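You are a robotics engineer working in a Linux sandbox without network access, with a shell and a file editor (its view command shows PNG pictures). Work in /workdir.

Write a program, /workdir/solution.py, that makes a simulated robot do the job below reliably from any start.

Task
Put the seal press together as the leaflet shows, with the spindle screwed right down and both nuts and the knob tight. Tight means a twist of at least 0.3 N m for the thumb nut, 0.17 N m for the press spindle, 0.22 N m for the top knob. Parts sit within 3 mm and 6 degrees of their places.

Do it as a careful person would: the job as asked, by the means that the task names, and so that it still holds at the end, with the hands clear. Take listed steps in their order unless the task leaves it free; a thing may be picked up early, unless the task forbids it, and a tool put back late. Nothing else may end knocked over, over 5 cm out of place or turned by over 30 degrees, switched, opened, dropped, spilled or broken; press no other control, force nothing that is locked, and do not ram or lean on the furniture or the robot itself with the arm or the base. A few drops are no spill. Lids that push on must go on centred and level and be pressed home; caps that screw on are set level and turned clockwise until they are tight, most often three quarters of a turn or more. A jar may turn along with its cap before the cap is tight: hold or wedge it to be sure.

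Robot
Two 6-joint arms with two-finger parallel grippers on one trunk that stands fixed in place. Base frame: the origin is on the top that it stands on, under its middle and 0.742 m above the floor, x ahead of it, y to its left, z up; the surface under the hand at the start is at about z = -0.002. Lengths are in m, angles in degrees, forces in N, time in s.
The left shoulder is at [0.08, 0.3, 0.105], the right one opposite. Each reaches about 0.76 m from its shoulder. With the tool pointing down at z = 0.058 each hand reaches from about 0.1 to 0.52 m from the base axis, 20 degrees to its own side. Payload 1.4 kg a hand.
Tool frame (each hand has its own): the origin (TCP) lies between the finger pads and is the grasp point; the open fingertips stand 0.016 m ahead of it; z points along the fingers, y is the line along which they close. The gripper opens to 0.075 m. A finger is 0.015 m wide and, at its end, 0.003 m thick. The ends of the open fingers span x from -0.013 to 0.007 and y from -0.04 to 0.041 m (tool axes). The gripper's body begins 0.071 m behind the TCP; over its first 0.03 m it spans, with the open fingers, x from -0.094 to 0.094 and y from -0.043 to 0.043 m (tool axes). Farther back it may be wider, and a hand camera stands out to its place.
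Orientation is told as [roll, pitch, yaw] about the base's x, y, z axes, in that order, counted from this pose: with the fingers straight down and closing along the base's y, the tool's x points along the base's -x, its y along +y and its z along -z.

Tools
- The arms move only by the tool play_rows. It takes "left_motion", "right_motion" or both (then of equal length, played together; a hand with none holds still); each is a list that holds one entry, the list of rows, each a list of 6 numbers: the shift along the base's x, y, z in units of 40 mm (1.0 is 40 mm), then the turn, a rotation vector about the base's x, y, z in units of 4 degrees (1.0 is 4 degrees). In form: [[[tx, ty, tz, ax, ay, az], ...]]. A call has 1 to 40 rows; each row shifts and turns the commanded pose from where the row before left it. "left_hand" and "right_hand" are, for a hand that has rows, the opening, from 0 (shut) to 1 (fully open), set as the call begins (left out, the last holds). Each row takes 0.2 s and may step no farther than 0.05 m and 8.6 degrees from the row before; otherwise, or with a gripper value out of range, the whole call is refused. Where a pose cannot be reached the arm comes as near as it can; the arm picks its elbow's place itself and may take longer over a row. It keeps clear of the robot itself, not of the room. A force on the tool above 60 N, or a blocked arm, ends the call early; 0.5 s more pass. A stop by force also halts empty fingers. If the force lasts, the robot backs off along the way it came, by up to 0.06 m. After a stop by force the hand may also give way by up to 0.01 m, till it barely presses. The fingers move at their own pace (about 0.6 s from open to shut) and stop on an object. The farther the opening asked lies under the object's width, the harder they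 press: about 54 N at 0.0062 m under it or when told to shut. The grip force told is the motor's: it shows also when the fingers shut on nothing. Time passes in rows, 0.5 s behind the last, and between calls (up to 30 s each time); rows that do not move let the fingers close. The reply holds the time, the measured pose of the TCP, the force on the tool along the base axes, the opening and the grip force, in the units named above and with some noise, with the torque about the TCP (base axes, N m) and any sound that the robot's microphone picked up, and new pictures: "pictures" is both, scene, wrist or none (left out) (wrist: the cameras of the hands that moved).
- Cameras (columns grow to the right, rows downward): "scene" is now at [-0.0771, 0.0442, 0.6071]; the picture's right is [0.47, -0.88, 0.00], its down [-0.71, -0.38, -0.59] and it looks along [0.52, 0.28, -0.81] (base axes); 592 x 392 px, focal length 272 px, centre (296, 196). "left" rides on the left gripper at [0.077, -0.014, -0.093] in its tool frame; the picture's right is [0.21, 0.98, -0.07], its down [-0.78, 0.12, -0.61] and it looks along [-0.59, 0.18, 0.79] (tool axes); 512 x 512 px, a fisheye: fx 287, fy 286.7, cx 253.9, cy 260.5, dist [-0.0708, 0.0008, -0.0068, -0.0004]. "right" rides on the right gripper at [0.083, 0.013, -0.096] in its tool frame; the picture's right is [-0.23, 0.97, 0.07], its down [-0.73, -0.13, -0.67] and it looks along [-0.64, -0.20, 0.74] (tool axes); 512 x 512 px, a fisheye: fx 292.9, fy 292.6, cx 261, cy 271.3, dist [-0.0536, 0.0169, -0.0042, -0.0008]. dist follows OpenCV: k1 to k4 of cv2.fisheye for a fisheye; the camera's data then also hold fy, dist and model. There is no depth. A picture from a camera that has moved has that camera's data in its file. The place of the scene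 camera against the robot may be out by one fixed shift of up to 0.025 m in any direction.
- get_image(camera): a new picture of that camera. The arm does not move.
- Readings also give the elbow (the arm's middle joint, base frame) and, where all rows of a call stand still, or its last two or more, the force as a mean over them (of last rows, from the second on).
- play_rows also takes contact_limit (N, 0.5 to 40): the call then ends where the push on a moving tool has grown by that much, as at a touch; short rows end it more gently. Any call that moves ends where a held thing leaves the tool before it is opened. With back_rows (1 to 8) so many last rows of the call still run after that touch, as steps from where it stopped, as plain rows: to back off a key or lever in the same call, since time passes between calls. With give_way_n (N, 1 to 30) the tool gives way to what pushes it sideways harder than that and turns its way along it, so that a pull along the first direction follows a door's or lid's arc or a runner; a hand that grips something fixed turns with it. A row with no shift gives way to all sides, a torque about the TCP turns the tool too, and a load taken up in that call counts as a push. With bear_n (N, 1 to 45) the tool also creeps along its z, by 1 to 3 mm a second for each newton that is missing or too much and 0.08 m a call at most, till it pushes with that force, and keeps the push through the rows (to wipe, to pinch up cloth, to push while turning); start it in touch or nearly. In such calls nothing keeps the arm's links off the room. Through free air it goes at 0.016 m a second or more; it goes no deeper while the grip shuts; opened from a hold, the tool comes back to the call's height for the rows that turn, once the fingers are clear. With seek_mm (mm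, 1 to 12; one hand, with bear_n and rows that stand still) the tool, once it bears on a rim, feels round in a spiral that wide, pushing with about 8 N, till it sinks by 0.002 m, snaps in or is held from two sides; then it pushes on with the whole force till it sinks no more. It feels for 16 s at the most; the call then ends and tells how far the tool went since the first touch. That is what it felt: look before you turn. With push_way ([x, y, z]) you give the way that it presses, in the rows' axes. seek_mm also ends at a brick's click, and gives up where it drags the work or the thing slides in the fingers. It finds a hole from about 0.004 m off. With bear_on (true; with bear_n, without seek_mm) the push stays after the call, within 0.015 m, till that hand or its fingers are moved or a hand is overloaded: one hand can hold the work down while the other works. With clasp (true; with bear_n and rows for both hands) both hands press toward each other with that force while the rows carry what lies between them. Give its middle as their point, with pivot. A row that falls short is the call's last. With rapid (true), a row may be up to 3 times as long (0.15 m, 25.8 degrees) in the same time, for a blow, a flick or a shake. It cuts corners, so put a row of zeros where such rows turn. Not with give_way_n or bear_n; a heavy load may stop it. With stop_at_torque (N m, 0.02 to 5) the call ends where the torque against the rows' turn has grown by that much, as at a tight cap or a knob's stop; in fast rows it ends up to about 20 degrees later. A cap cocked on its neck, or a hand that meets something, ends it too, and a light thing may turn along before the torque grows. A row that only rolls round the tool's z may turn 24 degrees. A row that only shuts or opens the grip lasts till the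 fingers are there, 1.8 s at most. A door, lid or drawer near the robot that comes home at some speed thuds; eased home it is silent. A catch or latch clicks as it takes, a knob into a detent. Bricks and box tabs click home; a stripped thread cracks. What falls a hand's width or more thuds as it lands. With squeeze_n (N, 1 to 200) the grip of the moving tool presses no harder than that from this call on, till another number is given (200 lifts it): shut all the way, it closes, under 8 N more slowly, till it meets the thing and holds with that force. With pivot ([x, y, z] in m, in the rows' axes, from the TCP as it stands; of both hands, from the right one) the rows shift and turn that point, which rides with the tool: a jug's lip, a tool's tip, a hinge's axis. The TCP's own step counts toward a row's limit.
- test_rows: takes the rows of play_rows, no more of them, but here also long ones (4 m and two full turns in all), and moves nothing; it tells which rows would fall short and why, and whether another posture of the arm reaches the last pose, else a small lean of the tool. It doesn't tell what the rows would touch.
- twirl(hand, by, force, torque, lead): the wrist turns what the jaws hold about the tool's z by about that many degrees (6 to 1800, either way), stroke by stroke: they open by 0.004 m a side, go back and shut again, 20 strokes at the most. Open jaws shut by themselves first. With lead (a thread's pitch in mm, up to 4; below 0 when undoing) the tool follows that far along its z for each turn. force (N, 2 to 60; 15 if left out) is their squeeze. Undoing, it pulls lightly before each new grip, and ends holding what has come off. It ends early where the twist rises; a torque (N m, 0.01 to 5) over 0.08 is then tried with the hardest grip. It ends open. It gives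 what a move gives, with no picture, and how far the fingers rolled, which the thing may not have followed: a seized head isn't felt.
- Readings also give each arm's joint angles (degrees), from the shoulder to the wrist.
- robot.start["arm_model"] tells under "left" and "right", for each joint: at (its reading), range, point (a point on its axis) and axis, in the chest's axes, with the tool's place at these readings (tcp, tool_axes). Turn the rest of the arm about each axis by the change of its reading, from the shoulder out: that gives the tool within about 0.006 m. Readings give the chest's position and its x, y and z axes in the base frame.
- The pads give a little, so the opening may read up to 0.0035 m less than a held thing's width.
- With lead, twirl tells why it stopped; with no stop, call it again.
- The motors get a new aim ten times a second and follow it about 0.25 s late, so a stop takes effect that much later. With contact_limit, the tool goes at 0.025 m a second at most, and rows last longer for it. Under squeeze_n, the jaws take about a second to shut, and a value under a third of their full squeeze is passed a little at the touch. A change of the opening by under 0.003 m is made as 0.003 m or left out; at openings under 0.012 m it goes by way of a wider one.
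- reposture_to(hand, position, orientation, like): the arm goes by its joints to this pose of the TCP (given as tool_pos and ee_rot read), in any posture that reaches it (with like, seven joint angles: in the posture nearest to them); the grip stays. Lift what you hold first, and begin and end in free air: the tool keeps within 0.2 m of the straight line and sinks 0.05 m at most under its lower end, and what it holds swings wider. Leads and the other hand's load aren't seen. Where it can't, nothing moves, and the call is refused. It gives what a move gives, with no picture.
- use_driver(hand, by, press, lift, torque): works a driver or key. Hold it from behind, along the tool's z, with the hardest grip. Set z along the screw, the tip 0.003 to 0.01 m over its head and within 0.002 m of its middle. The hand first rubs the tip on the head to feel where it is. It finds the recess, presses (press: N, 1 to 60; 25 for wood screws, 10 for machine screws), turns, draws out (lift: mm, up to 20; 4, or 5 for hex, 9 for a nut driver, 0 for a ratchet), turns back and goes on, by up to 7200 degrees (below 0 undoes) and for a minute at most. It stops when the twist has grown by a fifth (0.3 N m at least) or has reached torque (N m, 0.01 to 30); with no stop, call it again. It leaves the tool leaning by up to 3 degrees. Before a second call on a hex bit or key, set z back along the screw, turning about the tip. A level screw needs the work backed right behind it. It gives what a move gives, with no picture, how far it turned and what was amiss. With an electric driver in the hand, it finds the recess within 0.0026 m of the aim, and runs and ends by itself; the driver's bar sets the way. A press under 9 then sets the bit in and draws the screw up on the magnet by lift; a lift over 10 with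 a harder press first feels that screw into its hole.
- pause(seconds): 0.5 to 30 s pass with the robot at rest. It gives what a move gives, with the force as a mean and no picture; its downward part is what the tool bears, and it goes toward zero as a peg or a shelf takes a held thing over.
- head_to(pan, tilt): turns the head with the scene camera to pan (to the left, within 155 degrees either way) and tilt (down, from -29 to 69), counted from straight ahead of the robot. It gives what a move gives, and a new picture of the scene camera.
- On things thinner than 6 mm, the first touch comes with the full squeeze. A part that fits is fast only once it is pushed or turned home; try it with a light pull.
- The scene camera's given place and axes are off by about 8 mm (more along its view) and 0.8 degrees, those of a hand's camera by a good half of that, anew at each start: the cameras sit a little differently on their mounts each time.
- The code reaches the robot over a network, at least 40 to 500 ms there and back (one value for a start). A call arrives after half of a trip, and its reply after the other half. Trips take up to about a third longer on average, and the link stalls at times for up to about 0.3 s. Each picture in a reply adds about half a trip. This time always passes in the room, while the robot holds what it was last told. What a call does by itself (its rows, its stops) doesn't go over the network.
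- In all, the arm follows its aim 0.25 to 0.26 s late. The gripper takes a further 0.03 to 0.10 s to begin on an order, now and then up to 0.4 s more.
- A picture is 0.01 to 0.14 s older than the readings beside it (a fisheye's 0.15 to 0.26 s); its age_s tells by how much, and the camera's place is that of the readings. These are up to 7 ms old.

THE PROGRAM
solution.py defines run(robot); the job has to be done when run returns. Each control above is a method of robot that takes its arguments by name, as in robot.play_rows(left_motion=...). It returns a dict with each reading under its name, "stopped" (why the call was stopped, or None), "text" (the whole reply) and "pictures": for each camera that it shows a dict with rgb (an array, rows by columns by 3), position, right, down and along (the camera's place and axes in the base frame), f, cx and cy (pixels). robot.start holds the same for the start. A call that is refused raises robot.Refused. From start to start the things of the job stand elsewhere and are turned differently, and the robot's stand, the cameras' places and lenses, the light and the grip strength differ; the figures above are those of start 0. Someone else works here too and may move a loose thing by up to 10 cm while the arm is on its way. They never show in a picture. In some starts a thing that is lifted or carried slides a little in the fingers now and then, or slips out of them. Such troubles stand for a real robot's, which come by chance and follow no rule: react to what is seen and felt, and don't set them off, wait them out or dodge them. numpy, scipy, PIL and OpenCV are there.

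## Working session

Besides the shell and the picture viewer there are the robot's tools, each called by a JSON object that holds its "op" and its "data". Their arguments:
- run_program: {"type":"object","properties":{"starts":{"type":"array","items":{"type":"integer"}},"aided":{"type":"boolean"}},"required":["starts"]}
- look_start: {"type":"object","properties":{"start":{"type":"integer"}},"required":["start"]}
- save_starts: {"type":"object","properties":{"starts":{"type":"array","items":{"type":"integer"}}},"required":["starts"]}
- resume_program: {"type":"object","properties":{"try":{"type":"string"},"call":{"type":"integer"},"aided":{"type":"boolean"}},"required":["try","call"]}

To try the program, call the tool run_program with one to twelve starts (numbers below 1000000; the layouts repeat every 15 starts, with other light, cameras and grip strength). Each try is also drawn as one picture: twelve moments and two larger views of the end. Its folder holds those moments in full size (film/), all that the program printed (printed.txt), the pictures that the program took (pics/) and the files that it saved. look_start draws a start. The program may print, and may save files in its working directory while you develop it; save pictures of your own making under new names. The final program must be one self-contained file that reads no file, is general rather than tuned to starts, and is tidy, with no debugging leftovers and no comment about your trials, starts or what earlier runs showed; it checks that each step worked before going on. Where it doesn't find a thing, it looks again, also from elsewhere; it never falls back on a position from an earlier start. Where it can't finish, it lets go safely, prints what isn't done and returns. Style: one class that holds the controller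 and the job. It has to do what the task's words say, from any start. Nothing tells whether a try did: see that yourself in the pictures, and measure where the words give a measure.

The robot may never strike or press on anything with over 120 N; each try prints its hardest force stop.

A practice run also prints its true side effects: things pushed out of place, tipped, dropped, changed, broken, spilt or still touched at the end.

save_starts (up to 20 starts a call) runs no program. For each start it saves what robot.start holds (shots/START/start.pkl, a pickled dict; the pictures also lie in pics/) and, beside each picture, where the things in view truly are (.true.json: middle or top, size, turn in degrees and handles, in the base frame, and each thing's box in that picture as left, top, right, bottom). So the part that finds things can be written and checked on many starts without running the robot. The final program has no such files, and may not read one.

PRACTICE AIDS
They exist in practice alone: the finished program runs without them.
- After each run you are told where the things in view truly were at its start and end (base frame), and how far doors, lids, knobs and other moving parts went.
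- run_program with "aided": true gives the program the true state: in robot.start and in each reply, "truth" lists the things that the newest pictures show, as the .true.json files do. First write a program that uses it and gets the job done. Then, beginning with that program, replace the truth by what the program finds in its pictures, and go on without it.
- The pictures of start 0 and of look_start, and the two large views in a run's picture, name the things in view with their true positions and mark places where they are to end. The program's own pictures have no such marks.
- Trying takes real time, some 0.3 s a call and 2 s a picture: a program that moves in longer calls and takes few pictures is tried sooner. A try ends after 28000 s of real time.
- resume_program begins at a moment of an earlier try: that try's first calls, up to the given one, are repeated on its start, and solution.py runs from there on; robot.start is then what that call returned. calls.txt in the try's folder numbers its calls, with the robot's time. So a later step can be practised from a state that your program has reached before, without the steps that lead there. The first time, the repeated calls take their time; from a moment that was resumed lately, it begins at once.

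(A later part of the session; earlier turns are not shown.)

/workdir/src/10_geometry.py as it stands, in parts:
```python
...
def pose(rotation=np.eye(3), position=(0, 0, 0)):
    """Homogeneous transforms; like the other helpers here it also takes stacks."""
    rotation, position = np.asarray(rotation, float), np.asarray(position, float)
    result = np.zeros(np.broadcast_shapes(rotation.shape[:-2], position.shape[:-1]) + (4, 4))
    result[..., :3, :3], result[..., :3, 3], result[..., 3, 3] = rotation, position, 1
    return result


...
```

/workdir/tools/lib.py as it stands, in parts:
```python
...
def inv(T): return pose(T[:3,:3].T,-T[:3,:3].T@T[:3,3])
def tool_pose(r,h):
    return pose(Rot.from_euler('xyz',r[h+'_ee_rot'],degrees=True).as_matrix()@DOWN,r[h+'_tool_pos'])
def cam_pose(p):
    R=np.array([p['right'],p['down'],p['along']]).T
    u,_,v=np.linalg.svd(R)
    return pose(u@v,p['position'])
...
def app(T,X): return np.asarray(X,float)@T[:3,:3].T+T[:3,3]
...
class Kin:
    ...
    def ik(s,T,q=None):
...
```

View /workdir/tmp/a.png

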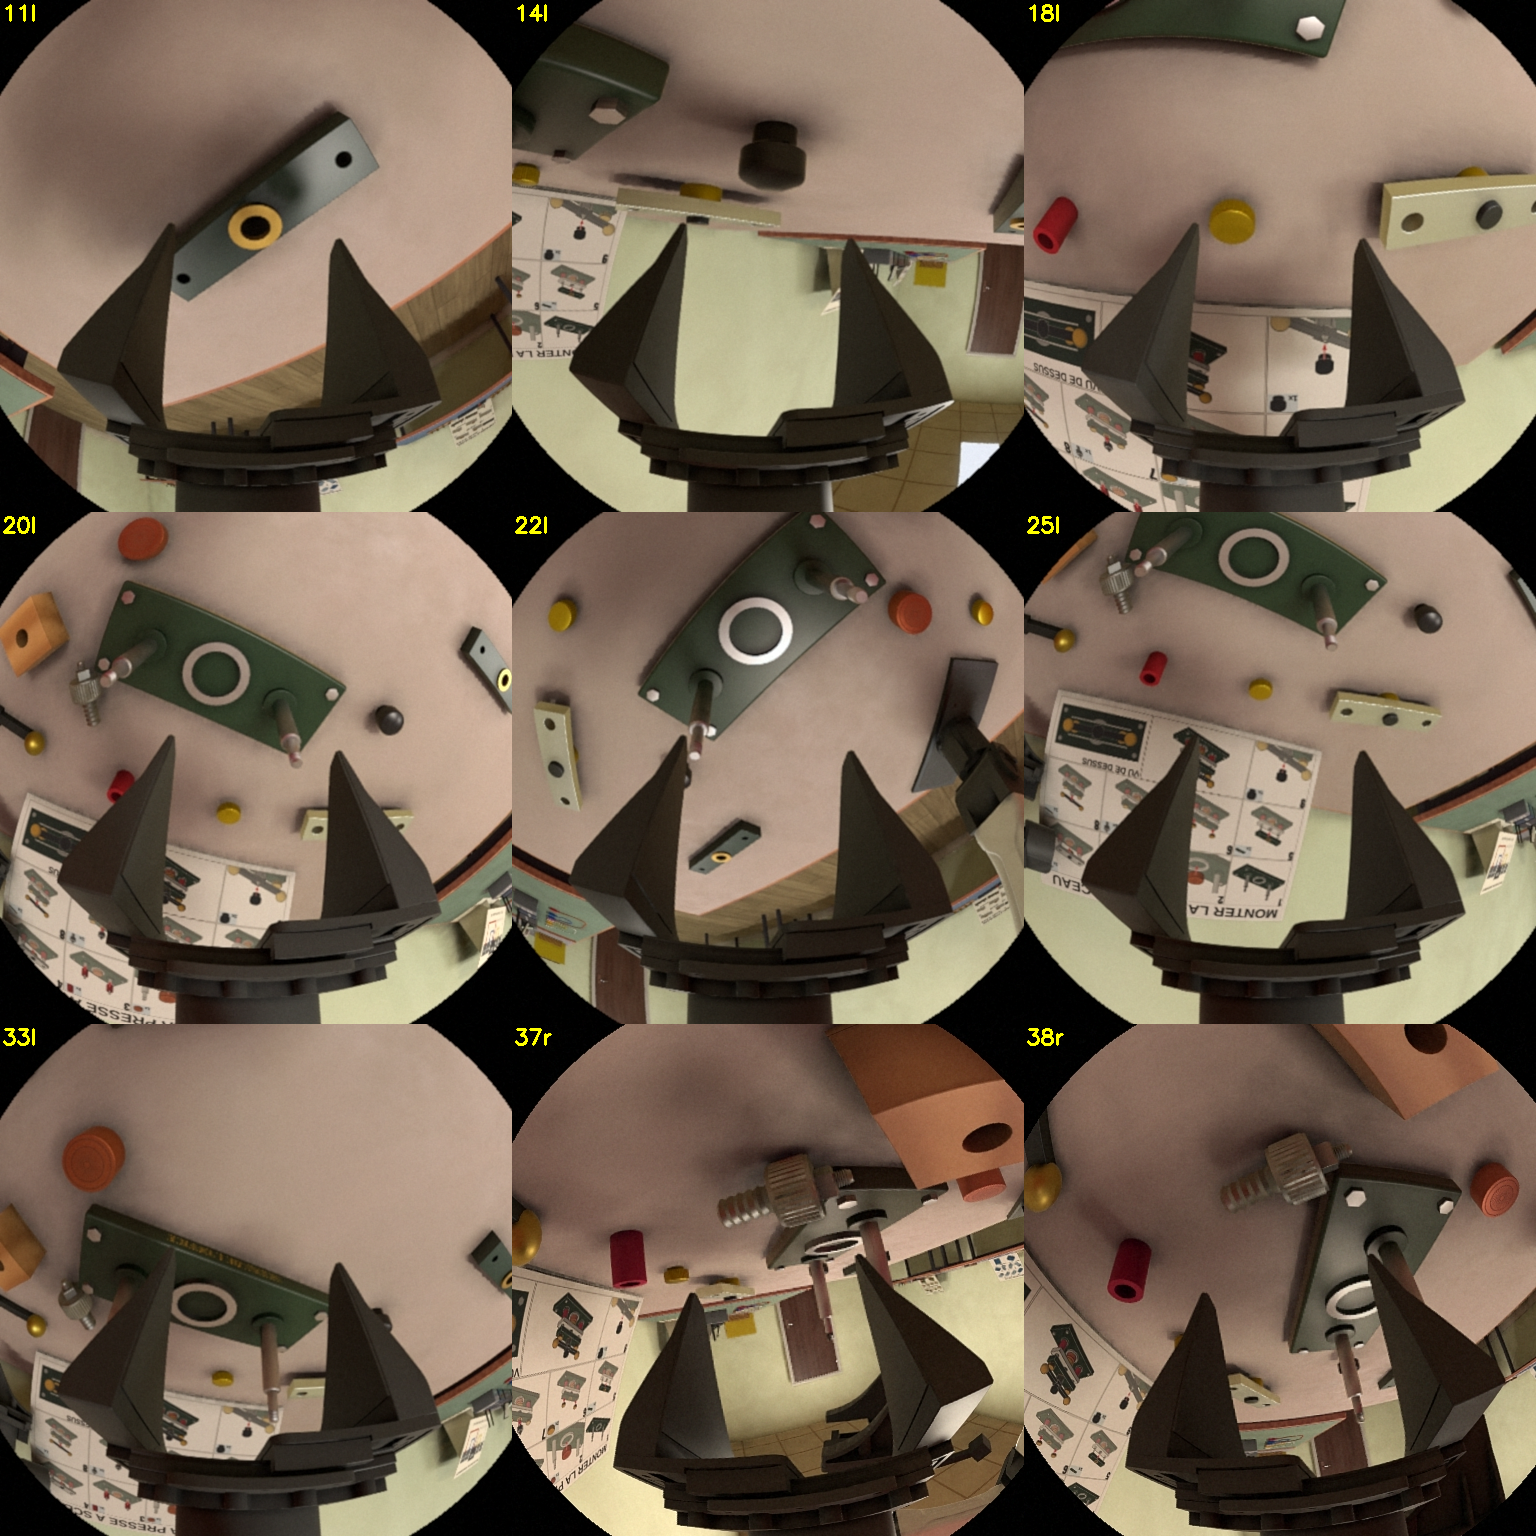

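```bash
cd /workdir
cd tools && python3 -c "
from lib import *
np.set_printoptions(suppress=True,linewidth=200,precision=2)
L=pickle.load(open('../runs/005_start14/log.pkl','rb'));K=Kin(L[0][2],'left')
for i in range(53,len(L)):
    r=L[i][2]
    if 'left_tool_pos' not in r: continue
    c=K.ik(r['cmd']['left'])[0];m=K.ik(tool_pose(r,'left'))[0]
    print(i,r['time'],np.degrees(c),np.degrees(c-m),(r['cmd']['left'][:3,3]-r['left_tool_pos'])*1e3,r['left_ft_torque'])
print(L[60][2]['text'])
"
```

```text
53 140.8 [27.46 13.87 85.59 80.54 90.    0.02] [ 0.09  0.49 -0.66  0.57  0.6   0.04] [1.  0.9 0.5] [-0.06, -0.04, 0.03]
54 142.2 [27.38 14.07 85.34 80.59 90.   -0.06] [ 0.15  0.39 -0.54  0.54  0.6   0.21] [0.4 0.7 0.5] [-0.09, -0.01, 0.02]
55 143.4 [27.3  14.27 85.09 80.64 90.   -0.14] [ 0.03  0.33 -0.35  0.41  0.6   0.18] [0.5 1.4 0. ] [-0.05, -0.01, 0.06]
56 144.8 [27.23 14.48 84.83 80.69 90.   -0.22] [ 0.1   0.22 -0.26  0.43  0.6   0.15] [-0.1  1.3  0.2] [-0.05, -0.05, 0.04]
57 146.0 [27.15 14.68 84.57 80.75 90.   -0.3 ] [ 0.14  0.18 -0.22  0.34  0.6   0.19] [0.  1.  0.2] [-0.05, -0.02, 0.06]
58 147.4 [27.07 14.88 84.31 80.8  90.   -0.37] [ 0.05  0.38 -0.59  0.51  0.6   0.1 ] [1.  1.1 0.7] [-0.08, -0.04, 0.01]
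59 148.6 [27.   15.09 84.05 80.86 90.   -0.45] [ 0.12  0.29 -0.42  0.52  0.6   0.17] [0.1 1.1 0.5] [-0.03, -0.03, 0.02]
60 150.0 [27.07 14.88 84.31 80.8  90.   -0.37] [ 0.16  0.09 -0.12  0.42  0.6   0.31] [-0.8  1.2  0.3] [-0.03, -0.02, 0.0]
61 151.2 [27.15 14.68 84.57 80.75 90.   -0.3 ] [ 0.19 -0.07 -0.16  0.33  0.6   0.35] [-0.5  0.8  1.2] [-0.06, -0.03, 0.03]
62 152.7 [27.23 14.48 84.83 80.69 90.   -0.22] [ 0.23 -0.01 -0.31  0.21  0.6   0.38] [0.4 0.1 1.3] [-0.03, 0.03, -0.01]
63 153.9 [27.3  14.27 85.09 80.64 90.   -0.14] [ 0.2  -0.22 -0.04  0.15  0.6   0.46] [-0.4  0.6  1.3] [0.0, 0.0, 0.01]
64 155.3 [27.38 14.07 85.34 80.59 90.   -0.06] [ 0.27 -0.15 -0.13  0.17  0.6   0.53] [-0.3  0.1  1.3] [-0.06, -0.01, 0.02]
65 156.6 [27.46 13.87 85.59 80.54 90.    0.02] [ 0.14 -0.23  0.01  0.11  0.6   0.59] [-0.3  0.8  1.1] [-0.01, 0.0, 0.02]
66 157.9 [27.54 13.67 85.85 80.49 90.    0.09] [ 0.28 -0.2   0.07  0.02  0.6   0.63] [-0.5  0.1  0.7] [-0.02, 0.01, 0.0]
67 159.2 [27.62 13.46 86.1  80.44 90.    0.17] [ 0.21 -0.21  0.08  0.02  0.6   0.66] [-0.4  0.4  0.7] [0.0, 0.03, -0.03]
68 160.5 [27.7  13.26 86.35 80.39 90.    0.25] [ 0.24 -0.08 -0.01 -0.12  0.6   0.79] [ 0.4 -0.3  0.3] [0.0, 0.01, -0.01]
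69 161.8 [27.78 13.06 86.6  80.34 90.    0.33] [ 0.15 -0.21  0.05 -0.14  0.6   0.8 ] [0.4 0.2 0.7] [0.04, 0.01, -0.03]
70 163.1 [27.86 12.86 86.84 80.29 90.    0.42] [ 0.23 -0.15 -0.12 -0.14  0.6   0.88] [ 0.8 -0.5  1. ] [-0.05, 0.03, -0.03]
71 164.4 [27.94 12.66 87.09 80.25 90.    0.5 ] [ 0.25 -0.24  0.08 -0.25  0.6   1.  ] [ 0.4 -0.5  0.6] [-0.02, 0.03, -0.01]
72 165.8 [27.86 12.86 86.84 80.29 90.    0.42] [ 0.16 -0.04 -0.17 -0.2   0.6   0.92] [ 1.4 -0.5  0.6] [-0.02, 0.03, -0.01]
73 167.0 [27.78 13.06 86.6  80.34 90.    0.33] [ 0.09  0.06 -0.11 -0.15  0.6   0.75] [1.3 0.1 0. ] [-0.03, 0.0, -0.05]
74 168.4 [27.7  13.26 86.35 80.39 90.    0.25] [ 0.18  0.16 -0.14 -0.03  0.6   0.73] [ 0.8 -0.1 -0.3] [-0.03, 0.0, -0.04]
75 169.6 [27.62 13.46 86.1  80.44 90.    0.17] [ 0.11  0.16 -0.28  0.02  0.6   0.66] [1.3 0.1 0.3] [-0.06, 0.02, 0.0]
76 171.0 [27.54 13.67 85.85 80.49 90.    0.09] [ 0.09  0.27 -0.21  0.03  0.6   0.65] [ 1.1  0.3 -0.5] [0.0, 0.0, 0.0]
77 172.2 [27.46 13.87 85.59 80.54 90.    0.02] [ 0.11  0.26 -0.16  0.09  0.6   0.56] [ 0.7  0.5 -0.6] [-0.04, -0.01, 0.02]
78 173.6 [27.31 13.76 85.73 80.51 90.   -0.14] [ 0.09  0.21 -0.2   0.08  0.6   0.44] [ 0.9  0.6 -0.2] [-0.02, 0.02, 0.0]
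79 174.8 [27.16 13.66 85.86 80.48 90.   -0.29] [ 0.06  0.08 -0.08  0.1   0.6   0.31] [0.5 1.1 0. ] [-0.02, 0.06, 0.01]
80 176.2 [27.   13.56 85.98 80.46 90.   -0.44] [0.12 0.02 0.06 0.01 0.6  0.18] [ 0.2  1.  -0.3] [-0.02, 0.04, 0.01]
81 177.4 [26.85 13.45 86.11 80.43 90.   -0.6 ] [ 0.07 -0.03  0.06 -0.04  0.6   0.12] [ 0.5  1.2 -0.1] [-0.03, 0.04, 0.05]
82 178.8 [26.7  13.35 86.24 80.41 90.   -0.75] [ 0.15 -0.17  0.03 -0.08  0.6   0.31] [0.4 0.6 0.6] [-0.02, 0.05, 0.0]
83 180.0 [26.54 13.25 86.37 80.38 90.   -0.9 ] [ 0.09 -0.04 -0.32 -0.05  0.59  0.14] [1.8 0.4 1.3] [0.02, 0.04, 0.06]
84 181.4 [26.7  13.35 86.24 80.41 90.   -0.75] [ 0.08  0.07 -0.48 -0.    0.59  0.33] [2.2 0.1 1.4] [0.0, 0.05, -0.02]
85 182.6 [26.85 13.45 86.11 80.43 90.   -0.6 ] [ 0.09  0.14 -0.57  0.02  0.59  0.45] [ 2.4 -0.2  1.4] [-0.05, 0.07, 0.0]
86 184.0 [27.   13.56 85.98 80.46 90.   -0.44] [ 0.13  0.16 -0.48  0.01  0.59  0.58] [ 2.  -0.3  1. ] [-0.02, 0.02, 0.01]
87 185.2 [27.16 13.66 85.86 80.48 90.   -0.29] [ 0.05  0.28 -0.48  0.09  0.6   0.7 ] [1.9 0.1 0.5] [-0.02, -0.02, -0.04]
88 186.6 [27.31 13.76 85.73 80.51 90.   -0.14] [ 0.17  0.36 -0.59  0.11  0.6   0.82] [ 1.9 -0.7  0.5] [-0.05, 0.01, -0.02]
89 187.8 [27.46 13.87 85.59 80.54 90.    0.02] [ 0.24  0.38 -0.43  0.04  0.6   1.  ] [ 1.4 -1.  -0.2] [-0.03, 0.03, -0.04]
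90 189.2 [27.61 13.97 85.46 80.56 90.    0.17] [ 0.18  0.47 -0.44  0.16  0.6   0.93] [ 1.2 -0.5 -0.5] [0.0, 0.03, -0.01]
91 190.4 [27.76 14.08 85.33 80.59 90.    0.32] [ 0.18  0.49 -0.62  0.22  0.6   0.93] [ 1.6 -0.7  0.1] [-0.06, 0.01, -0.04]
92 191.9 [27.92 14.19 85.2  80.62 90.    0.47] [ 0.23  0.33 -0.27  0.13  0.6   0.99] [ 0.5 -0.5 -0.5] [-0.01, -0.01, -0.02]
93 193.1 [28.07 14.29 85.06 80.65 90.    0.62] [ 0.23  0.35 -0.29  0.24  0.6   0.98] [ 0.2 -0.3 -0.4] [-0.03, 0.01, 0.0]
94 194.5 [28.22 14.4  84.93 80.67 90.    0.77] [ 0.18  0.22 -0.35  0.33  0.6   1.03] [0.1 0.  0.5] [-0.06, -0.01, -0.03]
95 195.7 [28.37 14.51 84.79 80.7  90.    0.92] [ 0.14  0.16 -0.26  0.3   0.6   0.99] [0.  0.3 0.4] [-0.01, 0.0, -0.04]
96 197.1 [28.22 14.4  84.93 80.67 90.    0.77] [ 0.08  0.05 -0.08  0.23  0.6   0.83] [-0.2  0.9  0.2] [-0.04, -0.03, -0.05]
97 198.4 [28.07 14.29 85.06 80.65 90.    0.62] [ 0.09 -0.06  0.08  0.17  0.6   0.65] [-0.6  1.2  0.1] [-0.04, -0.01, 0.0]
98 199.8 [27.92 14.19 85.2  80.62 90.    0.47] [-0.03 -0.09  0.08  0.21  0.6   0.52] [-0.4  1.9  0.3] [-0.07, 0.03, -0.02]
99 201.0 [27.76 14.08 85.33 80.59 90.    0.32] [ 0.09 -0.2   0.05  0.15  0.6   0.44] [-0.4  1.3  0.9] [-0.04, 0.02, 0.02]
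100 202.4 [27.61 13.97 85.46 80.56 90.    0.17] [-0.07 -0.31  0.18  0.13  0.6   0.29] [-0.4  2.3  0.9] [-0.03, 0.02, -0.04]
101 203.6 [27.46 13.87 85.59 80.54 90.    0.02] [ 0.07 -0.18 -0.2   0.18  0.6   0.22] [0.5 1.1 1.7] [0.0, 0.0, -0.01]
102 205.0 [27.46 13.89 85.35 80.77 90.    0.02] [ 0.12 -0.07 -0.41  0.38  0.6   0.18] [0.4 0.9 2.1] [-0.02, 0.01, 0.01]
103 206.2 [27.46 13.9  85.09 81.   90.    0.02] [ 0.09 -0.11 -0.45  0.56  0.6   0.24] [-0.1  1.3  2.6] [-0.04, -0.01, 0.04]
104 207.6 [27.46 13.92 84.84 81.23 90.    0.02] [ 0.22 -0.09 -0.37  0.46  0.6   0.28] [-0.3  0.6  2.1] [-0.08, 0.02, 0.04]
105 208.9 [27.46 13.94 84.59 81.47 90.    0.02] [ 0.27 -0.06 -0.29  0.35  0.6   0.32] [-0.3  0.3  1.6] [-0.04, -0.01, 0.03]
106 210.2 [27.46 13.97 84.33 81.7  90.    0.02] [ 0.12 -0.04 -0.45  0.49  0.6   0.27] [0.1 1.  2.2] [-0.04, -0.03, 0.04]
107 211.5 [27.46 13.99 84.08 81.94 90.    0.02] [ 0.22 -0.   -0.46  0.45  0.6   0.37] [0.  0.4 2. ] [-0.01, 0.0, 0.02]
108 212.8 [27.46 13.97 84.33 81.7  90.    0.02] [ 0.22 -0.07 -0.14  0.21  0.6   0.37] [-0.2  0.5  1. ] [-0.04, 0.02, -0.02]
109 214.1 [27.46 13.94 84.59 81.47 90.    0.02] [ 0.2  -0.1   0.08  0.02  0.6   0.36] [-0.2  0.6  0.2] [-0.07, -0.03, 0.05]
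110 215.4 [27.46 13.92 84.84 81.23 90.    0.02] [ 0.22 -0.11 -0.23 -0.06  0.6   0.37] [ 1.1 -0.2  1.3] [-0.01, 0.05, 0.04]
111 216.7 [27.46 13.9  85.09 81.   90.    0.02] [ 0.22 -0.08 -0.07 -0.16  0.6   0.38] [ 0.9 -0.1  0.5] [-0.04, 0.04, 0.04]
112 218.1 [27.46 13.89 85.35 80.77 90.    0.02] [ 0.15 -0.12 -0.06 -0.22  0.6   0.4 ] [1.3 0.1 0.6] [0.01, 0.05, 0.01]
113 219.3 [27.46 13.87 85.59 80.54 90.    0.02] [ 0.15 -0.13  0.19 -0.46  0.6   0.4 ] [ 1.3  0.1 -0.4] [0.0, 0.07, 0.05]
114 220.7 [27.46 13.85 85.84 80.3  90.    0.02] [ 0.12 -0.   -0.21 -0.3   0.6   0.37] [ 2.2 -0.2  0.5] [-0.04, 0.04, 0.01]
115 221.9 [27.46 13.84 86.09 80.07 90.    0.02] [ 0.17 -0.06 -0.16 -0.18  0.6   0.33] [ 1.5 -0.1  0.7] [-0.02, 0.03, 0.0]
116 223.3 [27.46 13.82 86.34 79.84 90.    0.02] [ 0.2  -0.07 -0.1  -0.13  0.6   0.35] [1.  0.  0.6] [0.0, 0.07, 0.02]
117 224.5 [27.46 13.81 86.58 79.61 90.    0.02] [ 0.2  -0.09  0.15 -0.36  0.6   0.35] [ 1.   0.  -0.4] [-0.01, 0.05, 0.03]
118 225.9 [27.46 13.79 86.83 79.38 90.    0.02] [ 0.09 -0.05  0.12 -0.37  0.6   0.35] [ 1.4  0.4 -0.5] [-0.03, 0.01, 0.03]
119 227.1 [27.46 13.78 87.07 79.15 90.    0.02] [ 0.26 -0.   -0.01 -0.29  0.6   0.31] [ 1.2 -0.4 -0.2] [-0.03, 0.05, -0.02]
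120 228.5 [27.46 13.79 86.83 79.38 90.    0.02] [ 0.26  0.01 -0.25 -0.06  0.6   0.31] [ 1.2 -0.4  0.8] [-0.04, 0.08, 0.07]
121 229.7 [27.46 13.81 86.58 79.61 90.    0.02] [ 0.17  0.02 -0.39  0.07  0.6   0.32] [1.4 0.  1.4] [-0.02, 0.05, 0.01]
122 231.1 [27.46 13.82 86.34 79.84 90.    0.02] [ 0.09 -0.06 -0.42  0.28  0.6   0.34] [0.9 0.7 2. ] [-0.01, 0.02, 0.01]
123 232.3 [27.46 13.84 86.09 80.07 90.    0.02] [ 0.04 -0.06 -0.22  0.38  0.6   0.3 ] [-0.1  1.5  1.4] [-0.07, -0.01, 0.01]
124 233.7 [27.46 13.85 85.84 80.3  90.    0.02] [ 0.08 -0.05 -0.42  0.47  0.6   0.34] [0.2 1.1 2.1] [-0.01, -0.04, 0.03]
125 234.9 [27.46 13.87 85.59 80.54 90.    0.02] [ 0.11  0.01 -0.29  0.38  0.6   0.37] [0.  1.  1.3] [-0.05, 0.0, 0.0]
126 237.9 [27.46 13.87 85.59 80.54 90.    0.02] [ 0.11  0.01 -0.29  0.38  0.6   0.37] [0.  1.  1.3] [-0.07, 0.02, -0.02]
127 240.7 [27.46 13.87 85.59 80.54 90.    0.02] [ 0.11  0.01 -0.29  0.38  0.6   0.37] [0.  1.  1.3] [-0.03, -0.02, 0.02]
128 243.5 [27.46 13.87 85.59 80.54 90.    0.02] [ 0.11  0.01 -0.29  0.38  0.6   0.37] [0.  1.  1.3] [-0.08, -0.02, 0.03]
129 246.3 [27.46 13.87 85.59 80.54 90.    0.02] [ 0.11  0.01 -0.29  0.38  0.6   0.37] [0.  1.  1.3] [-0.04, -0.02, 0.0]
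time: 150.0
left_tool_pos: [0.3238, 0.1648, 0.1397]
left_ee_rot: [-0.6, -0.4, -27.6]
left_force: [0.8, -0.8, 1.2]
left_ft_torque: [-0.03, -0.02, 0.0]
left_grip_width: 0.0529
left_grip_force: 0.0
left_joint angles: [26.9, 14.8, 0.0, 84.4, 80.4, 89.4, -0.6]
left_elbow: [0.138, 0.2599, 0.3599]
right_tool_pos: [0.2474, -0.2521, 0.1521]
right_ee_rot: [0.4, -17.1, 14.5]
right_force: [-1.6, 0.1, -1.6]
right_ft_torque: [0.04, -0.08, -0.04]
right_grip_width: 0.0747
right_grip_force: 0.0
right_joint angles: [13.9, -23.0, 0.0, 116.1, 69.8, 89.4, -0.5]
right_elbow: [-0.0209, -0.32, 0.348]
left joints allow a turn about the tool's z of: [120.0, -120.0]
chest position: [0.0, 0.0001, 0.1051]
chest axes: [[1.0, 0.0, 0.0], [0.0, 1.0, 0.0], [0.0, 0.0, 1.0]]
head pan, tilt: [23.7, 56.9]
```

```bash
cd /workdir/tools && time python3 cal2.py
```

```text
004_start0 off 44 377 [0.72 0.75 1.4  0.21 0.21 0.34] off [ 0.28  0.56  0.49 -4.17  0.59 -1.16] c [ 0.  0. -0.  0.] 
     l [-13.15  -0.35   3.38  -0.    -0.    -0.     0.  ] 0.0 mount [ 2.09 -0.26  2.36] [-0.52 -0.2  -0.09] base [372.19 166.    -2.29] k 0.9308 tcp err [ 2.76  0.45 -4.28]
004_start0 comp 44 366 [0.85 0.71 1.48 0.17 0.16 0.34] off [ 0.24 -0.42 -0.6  -4.46  0.54 -1.17] c [ 0.06  0.39 -0.38  0.95] 
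     l [-12.96  -0.54   3.93  -0.     0.    -0.     0.  ] 0.0 mount [1.7  0.04 3.69] [-0.25 -0.13 -0.02] base [372.06 165.99  -1.9 ] k 0.9295 tcp err [ 1.83  0.37 -2.93]
       out 18 base [ 6.43  0.57 -7.8   1.32 -2.44 -0.21]
       out 22 spring sleeve [-3.01  0.72 -2.81 -0.27 -0.54  1.16]
       out 23 spring sleeve [-2.76  0.06 -3.37 -0.23 -0.54  1.83]
       out 34 spring sleeve [6.82 7.66 5.21 0.   0.09 0.53]
       out 35 spring sleeve [-1.32  6.33 -0.06  0.11  0.24  0.91]
       out 20 thumb nut [ 0.61 -0.12 -3.86  0.4  -0.08  0.62]
       out 21 thumb nut [ 0.24  0.39 -5.01  0.49 -0.08  0.44]
       out 24 thumb nut [ 7.1  -0.05  9.5   0.42  0.07  0.45]
       out 27 thumb nut [ -2.76  -3.15 -11.41   0.02  -0.09  -0.48]
       out 2 top knob [-3.22  2.05  5.58  0.21  0.04  0.65]
       out 9 top knob [-3.05 -0.13  5.51  0.15 -0.09  0.41]
       out 10 top knob [-3.66  0.88  5.22  0.13 -0.1   0.5 ]
       out 11 top knob [-4.79 -2.97  3.35  0.21 -0.07  0.24]
       out 25 top knob [-0.88  1.15  5.38  0.25  0.08  0.55]
       out 26 top knob [-1.65  1.43  4.4   0.24  0.04  0.33]
       out 27 top knob [1.11 0.87 3.96 0.08 0.02 0.06]
004_start0 links 44 356 [0.71 0.7  1.31 0.15 0.15 0.4 ] off [ 0.32 -0.87 -0.19 -4.63  0.54 -1.15] c [ 0.08  0.38 -0.12  0.89] 
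     l [-12.71  -0.19   6.66  -2.13   0.64  -0.05   0.03] 0.0 mount [ 1.47 -0.06  4.37] [-0.21 -0.1   0.  ] base [371.85 165.97  -1.55] k 0.9293 tcp err [ 1.65  0.26 -2.02]
005_start14 off 19 178 [0.3  0.27 0.34 0.25 0.14 0.16] off [ 0.56 -0.51 -0.26  5.69  1.19  0.85] c [ 0.  0.  0. -0.] 
     l [ 19.75   1.49 -13.35   0.    -0.    -0.    -0.  ] -0.0 mount [-0.83 -0.07  4.24] [ 0.41 -0.08 -0.11] base [308.75 153.15  -5.02] k 0.9957 tcp err [-3.01  1.33 -4.51]
005_start14 comp 19 164 [0.37 0.26 0.41 0.12 0.14 0.17] off [ 0.6  -1.25  1.02  4.9   1.15  0.82] c [ 0.08 -0.07  0.83  2.33] 
     l [21.14  1.95 -4.13 -0.    0.    0.   -0.  ] -0.0 mount [-0.92 -3.37  8.04] [ 0.34 -0.09 -0.14] base [309.16 153.75  -2.93] k 0.9938 tcp err [-2.36  1.48  1.23]
       out 18 thumb nut [  7.44   6.81 -15.14   0.82  -0.19   1.19]
[[-0.6  0.8  3.   4.1  3.8  2.8  1.8  0.5 -1.3 -2.6 -2.4 -1.7 -0.4  0.6  1.8  2.6  2.5  1.9  1.7 -0.3 -0.6 -1.9 -1.9 -1.3 -0.6 -0.2  0.4  0.2  0.2  0.  -0.2 -0.2 -0.  -0.  -0.1  0.8  1. ]
 [-0.4 -1.7 -3.2 -4.7 -3.4 -1.7 -0.2  1.5  3.5  5.2  4.1  2.7  0.   1.2  2.1  5.4  5.3  3.9  2.8  1.1 -1.9 -3.9 -4.5 -2.6 -0.3 -1.2 -0.6 -0.4 -0.5  1.   1.5  1.7  1.   1.5  1.4 -0.8 -0.6]
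 [ 0.3  0.7  0.5  0.  -1.2 -0.9 -1.  -0.5 -0.8 -0.6  0.6  0.3  1.5  0.6  0.4 -1.1 -1.1 -0.3  0.8  0.9  1.1  0.3  0.5 -0.5 -1.5 -0.3  2.4  4.   4.2  1.9  0.7 -2.1 -3.  -5.4 -5.2 -3.  -1.2]]
005_start14 links 19 156 [0.5  0.34 0.29 0.15 0.12 0.17] off [ 0.58 -0.64  2.11  4.53  1.24  0.93] c [ 0.04 -0.34  1.03  1.79] 
     l [21.64  3.37 -3.54  0.03  2.05 -1.39 -2.26] -0.0 mount [-0.46 -2.64  7.28] [ 0.39 -0.15 -0.14] base [309.32 153.34  -3.29] k 0.9953 tcp err [-1.74  0.91  0.1 ]
005_start29 off 22 227 [0.62 0.58 0.53 0.19 0.15 0.12] off [ 0.4  -0.55 -0.41  5.88  1.3   1.05] c [ 0.  0.  0. -0.] 
     l [ 18.93   0.49 -12.65   0.    -0.    -0.    -0.  ] -0.0 mount [-3.26  3.77 -2.99] [-0.55  0.01 -0.06] base [308.25 153.46  -3.46] k 0.9928 tcp err [-4.04  1.34 -2.93]
005_start29 comp 22 209 [0.64 0.51 0.52 0.13 0.11 0.1 ] off [ 0.46 -1.2   0.9   4.91  1.25  1.  ] c [ 0.08 -0.05  0.94  2.41] 
     l [20.17  0.98 -2.39 -0.   -0.   -0.   -0.  ] -0.0 mount [-3.02 -0.04  0.77] [-0.57 -0.03 -0.1 ] base [308.79 153.75  -1.97] k 0.9932 tcp err [-3.08  1.44  3.19]
       out 24 base [ 5.41 -0.88 -8.43  0.14 -2.06  0.42]
       out 17 die plate [-1.64  3.06 -0.47  0.11  0.08 -0.04]
       out 18 thumb nut [  5.46   5.97 -15.73  -0.11   0.1    1.06]
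[[-0.1  1.8  3.1  3.6  3.8  2.3  1.6  0.2 -1.6 -2.9 -2.6 -1.7 -0.8  0.6  1.6  3.5  3.6  2.9  1.8  0.6 -1.  -1.3 -1.2 -1.1 -0.3 -0.3  0.1  0.4  0.  -0.2 -0.2 -0.5 -0.2 -0.1 -0.3  0.2  0.8]
 [-1.6 -2.8 -4.  -4.8 -4.9 -2.3 -0.8  1.9  3.7  4.9  4.3  2.5  1.   1.2  1.8  4.8  4.3  2.6  0.1 -0.9 -3.1 -4.7 -4.8 -3.6 -1.1 -1.1 -1.1 -2.   0.   0.2  0.5  0.9  0.4  0.8  0.  -1.4 -1.6]
 [ 0.4  0.6  0.7  0.4  0.4 -1.2 -1.  -1.  -0.7 -0.4 -0.1  0.9  0.2  0.5  0.4 -1.2 -0.9  0.4  1.2  0.   0.5  0.3  0.6 -0.5 -1.5 -0.4  1.4  4.7  2.8  2.1 -0.  -2.9 -3.9 -6.7 -6.3 -4.  -2.3]]
005_start29 links 22 196 [0.63 0.46 0.44 0.15 0.12 0.12] off [0.38 0.01 1.18 4.69 1.37 1.09] c [-0.02 -0.26  0.98  1.43] 
     l [20.72  2.06 -3.57 -0.91 -0.54 -0.65 -2.45] -0.0 mount [-2.73  1.57 -0.24] [-0.48 -0.07 -0.11] base [309.02 153.33  -3.16] k 0.9922 tcp err [-3.15  0.77  0.32]
real	0m48.187s
user	0m53.751s
sys	0m0.181s
```

```bash
cd /workdir/tools && cat > j1.py <<'EOF'
from vis import *
np.set_printoptions(suppress=True,linewidth=200,precision=2)
D=pickle.load(open('../tmp/base1.pkl','rb'))
for run in['005_start14','005_start29']:
    L=pickle.load(open(f'../runs/{run}/log.pkl','rb'));K=Kin(L[0][2],'left');R=[]
    for d,T,H in D:
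        if d[0]==run and d[2]>52:
            r=L[d[2]][2];W=cam_pose(r['pictures']['left'])@pose(T[:3,:3],T[:3,3]*62/61*.994)
            c=K.ik(r['cmd']['left'])[0];m=K.ik(tool_pose(r,'left'))[0]
            M=inv(tool_pose(r,'left'))@cam_pose(r['pictures']['left'])
            R.append(np.r_[d[2],app(W,[0,0,.02])*1e3,np.degrees(c-m),(r['cmd']['left'][:3,3]-r['left_tool_pos'])*1e3,M[:3,3]*1e3])
    R=np.array(R);R[:,1:]-=np.median(R[:,1:],0);print(R)
EOF
python3 j1.py
```

```text
[[ 53.    -0.5    0.72  -0.36  -0.05   0.52  -0.46   0.47   0.    -0.33   0.5    0.5    0.     0.25  -0.04   0.05]
 [ 55.     0.33   0.28  -0.37  -0.11   0.36  -0.14   0.32   0.    -0.19   0.     1.    -0.5   -0.1   -0.05   0.05]
 [ 57.     0.01   0.63  -0.61  -0.     0.21  -0.02   0.24   0.    -0.18  -0.5    0.6   -0.3   -0.23  -0.08  -0.  ]
 [ 59.     0.37   0.92  -0.57  -0.02   0.32  -0.21   0.42   0.    -0.2   -0.4    0.7    0.    -0.22   0.05  -0.25]
 [ 61.    -0.09   0.55  -0.03   0.05  -0.04   0.04   0.23   0.    -0.02  -1.     0.4    0.7    0.04  -0.09  -0.11]
 [ 63.    -0.29  -0.06  -0.21   0.06  -0.19   0.17   0.05  -0.     0.09  -0.9    0.2    0.8    0.13  -0.01   0.27]
 [ 65.    -0.85  -0.87   0.2    0.    -0.2    0.22   0.01  -0.     0.22  -0.8    0.4    0.6    0.19  -0.12  -0.12]
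 [ 67.    -0.63  -0.97   0.22   0.07  -0.18   0.28  -0.07  -0.     0.29  -0.9    0.     0.2   -0.08   0.02  -0.03]
 [ 69.    -0.67  -1.38   0.71   0.01  -0.18   0.25  -0.24  -0.     0.43  -0.1   -0.2    0.2   -0.04   0.1   -0.14]
 [ 71.    -0.67  -1.16   0.87   0.11  -0.21   0.28  -0.35  -0.     0.63  -0.1   -0.9    0.1    0.15  -0.18  -0.19]
 [ 73.    -0.48  -1.09   0.21  -0.05   0.09   0.09  -0.25  -0.     0.38   0.8   -0.3   -0.5    0.15   0.14   0.12]
 [ 75.     0.07  -0.3    0.08  -0.03   0.19  -0.08  -0.08  -0.     0.29   0.8   -0.3   -0.2    0.04   0.14  -0.23]
 [ 77.     0.15   0.51  -0.48  -0.03   0.29   0.04  -0.01   0.     0.19   0.2    0.1   -1.1    0.23   0.05   0.14]
 [ 79.     0.48   0.48  -0.1   -0.08   0.11   0.12   0.     0.    -0.06   0.     0.7   -0.5    0.02  -0.01  -0.11]
 [ 81.     0.15   1.06   0.23  -0.07   0.     0.26  -0.13   0.    -0.25   0.     0.8   -0.6   -0.     0.06  -0.07]
 [ 83.     0.63   1.16   0.49  -0.05  -0.01  -0.12  -0.15  -0.01  -0.23   1.3    0.     0.8    0.13   0.11   0.  ]
 [ 85.    -0.18  -0.3    0.41  -0.05   0.17  -0.37  -0.08  -0.01   0.08   1.9   -0.6    0.9    0.09   0.35   0.  ]
 [ 87.    -0.31  -1.19   0.45  -0.09   0.31  -0.28  -0.01  -0.     0.33   1.4   -0.3    0.    -0.11   0.18  -0.33]
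 [ 89.    -0.26  -1.44   0.     0.1    0.41  -0.22  -0.06  -0.     0.62   0.9   -1.4   -0.7    0.1   -0.28   0.23]
 [ 91.    -0.24  -1.22  -0.45   0.04   0.52  -0.41   0.13   0.     0.56   1.1   -1.1   -0.4   -0.37  -0.01   0.09]
 [ 93.    -0.64  -1.21  -0.46   0.09   0.38  -0.09   0.15   0.     0.61  -0.3   -0.7   -0.9   -0.21   0.07  -0.  ]
 [ 95.    -0.85  -1.57  -0.56   0.     0.19  -0.06   0.2    0.     0.62  -0.5   -0.1   -0.1   -0.2   -0.12  -0.06]
 [ 97.    -0.46   0.    -0.52  -0.05  -0.03   0.29   0.08   0.     0.27  -1.1    0.8   -0.4    0.26   0.22   0.14]
 [ 99.     0.15   0.22  -0.24  -0.05  -0.17   0.25   0.06   0.     0.07  -0.9    0.9    0.4   -0.01  -0.06   0.13]
 [101.     0.23   0.38   0.03  -0.07  -0.15   0.     0.08  -0.    -0.15   0.     0.7    1.2   -0.36  -0.3    0.02]
 [103.     0.     0.48   0.    -0.05  -0.08  -0.25   0.47   0.    -0.13  -0.6    0.9    2.1    0.03   0.    -0.07]
 [105.     0.21   0.69   0.27   0.13  -0.03  -0.09   0.25   0.    -0.05  -0.8   -0.1    1.1    0.     0.06  -0.07]
 [107.     0.33   0.49   0.34   0.08   0.03  -0.25   0.36   0.     0.    -0.5    0.     1.5   -0.02   0.14   0.03]
 [109.     0.47   0.27  -0.08   0.06  -0.07   0.28  -0.08   0.    -0.01  -0.7    0.2   -0.3   -0.02   0.14   0.13]
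 [111.     0.62  -0.07  -0.02   0.08  -0.05   0.14  -0.25  -0.     0.     0.4   -0.5    0.    -0.05  -0.03  -0.14]
 [113.     0.61  -0.45   0.11   0.01  -0.1    0.39  -0.55  -0.     0.03   0.8   -0.3   -0.9   -0.17  -0.04   0.1 ]
 [115.     0.34  -0.28  -0.18   0.03  -0.03   0.04  -0.28  -0.    -0.04   1.    -0.5    0.2    0.11  -0.03   0.3 ]
 [117.     0.23   0.16  -0.16   0.06  -0.06   0.35  -0.46  -0.    -0.02   0.5   -0.4   -0.9    0.08   0.01   0.16]
 [119.     0.17   0.49   0.     0.12   0.03   0.2   -0.39  -0.    -0.06   0.7   -0.8   -0.7   -0.17   0.07   0.06]
 [121.    -0.25   0.22   0.23   0.03   0.04  -0.19  -0.02  -0.    -0.05   0.9   -0.4    0.9   -0.23   0.06   0.06]
 [123.    -0.84  -0.44  -0.09  -0.09  -0.03  -0.02   0.29   0.    -0.07  -0.6    1.1    0.9    0.02  -0.01  -0.01]
 [125.    -0.68  -0.16   0.29  -0.03   0.04  -0.09   0.28   0.    -0.    -0.5    0.6    0.8    0.06  -0.15  -0.11]]
[[ 53.     0.19   0.21  -0.03  -0.03   0.08   0.18   0.11   0.    -0.14  -0.9    0.8   -0.5   -0.14  -0.01  -0.01]
 [ 55.     0.02   0.24  -0.1    0.     0.19   0.1    0.17   0.    -0.11  -0.9    0.6   -0.7   -0.08  -0.24  -0.05]
 [ 57.     0.12   0.43  -0.3   -0.06   0.23   0.08   0.16  -0.1   -0.18  -0.7    0.6   -0.8   -0.26   0.01   0.02]
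 [ 59.     0.43   0.58  -0.38  -0.14   0.33  -0.13   0.26  -0.1   -0.25  -0.1    0.8   -0.5   -0.3    0.15   0.12]
 [ 61.     0.27   0.42  -0.16   0.01  -0.06   0.41   0.11  -0.1   -0.11  -2.     0.8   -0.7   -0.26   0.01   0.12]
 [ 63.    -0.23  -0.43   0.23  -0.05  -0.2    0.21  -0.04  -0.     0.04  -0.6    0.6    0.6    0.02   0.17   0.03]
 [ 65.    -0.52  -0.82   0.3    0.03  -0.24   0.28  -0.08  -0.     0.22  -1.     0.2    0.5    0.12   0.08  -0.07]
 [ 67.    -0.5   -1.31   0.45   0.06  -0.14   0.12  -0.21  -0.     0.35   0.    -0.6    0.5   -0.07  -0.14   0.1 ]
 [ 69.    -0.43  -1.75   0.42   0.01  -0.1    0.08  -0.22  -0.     0.39   0.3   -0.5    0.4   -0.18  -0.    -0.1 ]
 [ 71.    -0.59  -1.56   0.51   0.04  -0.21   0.27  -0.4   -0.     0.53   0.1   -0.7    0.1    0.09   0.13   0.03]
 [ 73.     0.03  -1.06   0.34   0.01   0.08  -0.05  -0.27  -0.     0.4    1.    -0.9    0.     0.09   0.08   0.  ]
 [ 75.     0.1   -0.56  -0.29  -0.03   0.32  -0.18  -0.08   0.     0.35   1.    -0.6   -0.5    0.04  -0.15   0.2 ]
 [ 77.     0.44   0.13  -0.01  -0.01   0.35  -0.28  -0.     0.     0.17   1.1   -0.6   -0.2    0.01   0.16  -0.11]
 [ 79.     0.41   0.34  -0.05  -0.1    0.22  -0.05   0.    -0.1   -0.12   0.4    0.2   -0.4   -0.06   0.24  -0.07]
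 [ 81.     0.39   0.39  -0.01  -0.2    0.06   0.12  -0.01  -0.1   -0.32   0.1    1.1   -0.3   -0.08   0.29  -0.17]
 [ 83.     0.63   0.54   0.41  -0.02  -0.07  -0.06  -0.1   -0.11  -0.14   0.5   -0.3    0.9   -0.29  -0.06  -0.13]
 [ 85.    -0.35  -0.84   0.33  -0.02   0.03  -0.14  -0.13  -0.11   0.16   0.8   -0.7    0.7    0.04  -0.11  -0.03]
 [ 87.    -0.49  -1.22  -0.03  -0.01   0.19  -0.06  -0.07  -0.1    0.38   0.3   -0.7   -0.3   -0.09  -0.03   0.07]
 [ 89.    -0.6   -1.15  -0.38  -0.04   0.28   0.01   0.07  -0.1    0.54  -0.4   -0.3   -0.9    0.01   0.26   0.06]
 [ 91.    -0.76  -1.31  -0.04   0.04   0.23  -0.14   0.07   0.     0.62   0.    -0.7   -0.1    0.33   0.1   -0.24]
 [ 93.    -0.74  -1.46  -0.19  -0.03   0.24   0.     0.13   0.     0.56  -0.5    0.    -0.6   -0.08   0.15  -0.02]
 [ 95.    -0.95  -1.65  -0.16   0.07   0.16   0.07   0.13   0.     0.75  -1.1   -0.4   -0.5    0.02  -0.17  -0.01]
 [ 97.    -0.42  -0.46  -0.24  -0.     0.06   0.27   0.14   0.     0.48  -1.6    0.5   -0.7    0.04  -0.08   0.15]
 [ 99.    -0.48   0.37  -0.4   -0.06  -0.16   0.19   0.14   0.     0.23  -1.2    0.8    0.6    0.04  -0.2   -0.24]
 [101.    -0.3    0.74   0.    -0.01  -0.09  -0.11   0.07   0.    -0.03   0.1    0.1    1.3    0.11  -0.1   -0.03]
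 [103.    -0.1    0.38   0.49  -0.04  -0.01  -0.26   0.34   0.    -0.06  -0.3    0.5    1.7   -0.12   0.08  -0.01]
 [105.    -0.12   0.36   0.63   0.04   0.01  -0.32   0.37   0.    -0.08  -0.4    0.1    1.8   -0.01   0.17   0.09]
 [107.     0.07   0.18   0.18   0.03  -0.03  -0.03   0.32   0.    -0.09  -1.2    0.6    0.9    0.16   0.25   0.12]
 [109.     0.54  -0.1    0.25   0.08  -0.06  -0.03  -0.04   0.    -0.03   0.    -0.4    0.8    0.18  -0.1   -0.13]
 [111.     0.59  -0.13  -0.21   0.05  -0.05   0.13  -0.22   0.    -0.06   0.2   -0.3    0.     0.    -0.     0.16]
 [113.     0.59  -0.03  -0.04   0.06  -0.11   0.22  -0.34   0.    -0.05   0.3   -0.4   -0.1    0.16  -0.     0.1 ]
 [115.     0.32   0.02   0.19   0.02  -0.04  -0.05  -0.24  -0.     0.01   1.    -0.6    0.6   -0.01  -0.09  -0.06]
 [117.     0.13   0.     0.08   0.    -0.1    0.27  -0.41  -0.    -0.01   0.5   -0.2   -0.4   -0.13   0.    -0.  ]
 [119.     0.    -0.11   0.05   0.01  -0.12   0.08  -0.29  -0.     0.     0.7   -0.4    0.5    0.29  -0.36   0.34]
 [121.    -0.22   0.35   0.36  -0.03   0.    -0.31   0.18   0.    -0.04   0.5    0.     1.7   -0.2    0.18   0.06]
 [123.    -0.35   0.59   0.29   0.02   0.01  -0.23   0.38   0.     0.    -0.7    0.3    1.5   -0.15   0.13   0.26]
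 [125.     0.06   0.12   0.62   0.07  -0.04  -0.14   0.45   0.    -0.04  -1.4    0.4    1.5    0.07  -0.15   0.02]]
```

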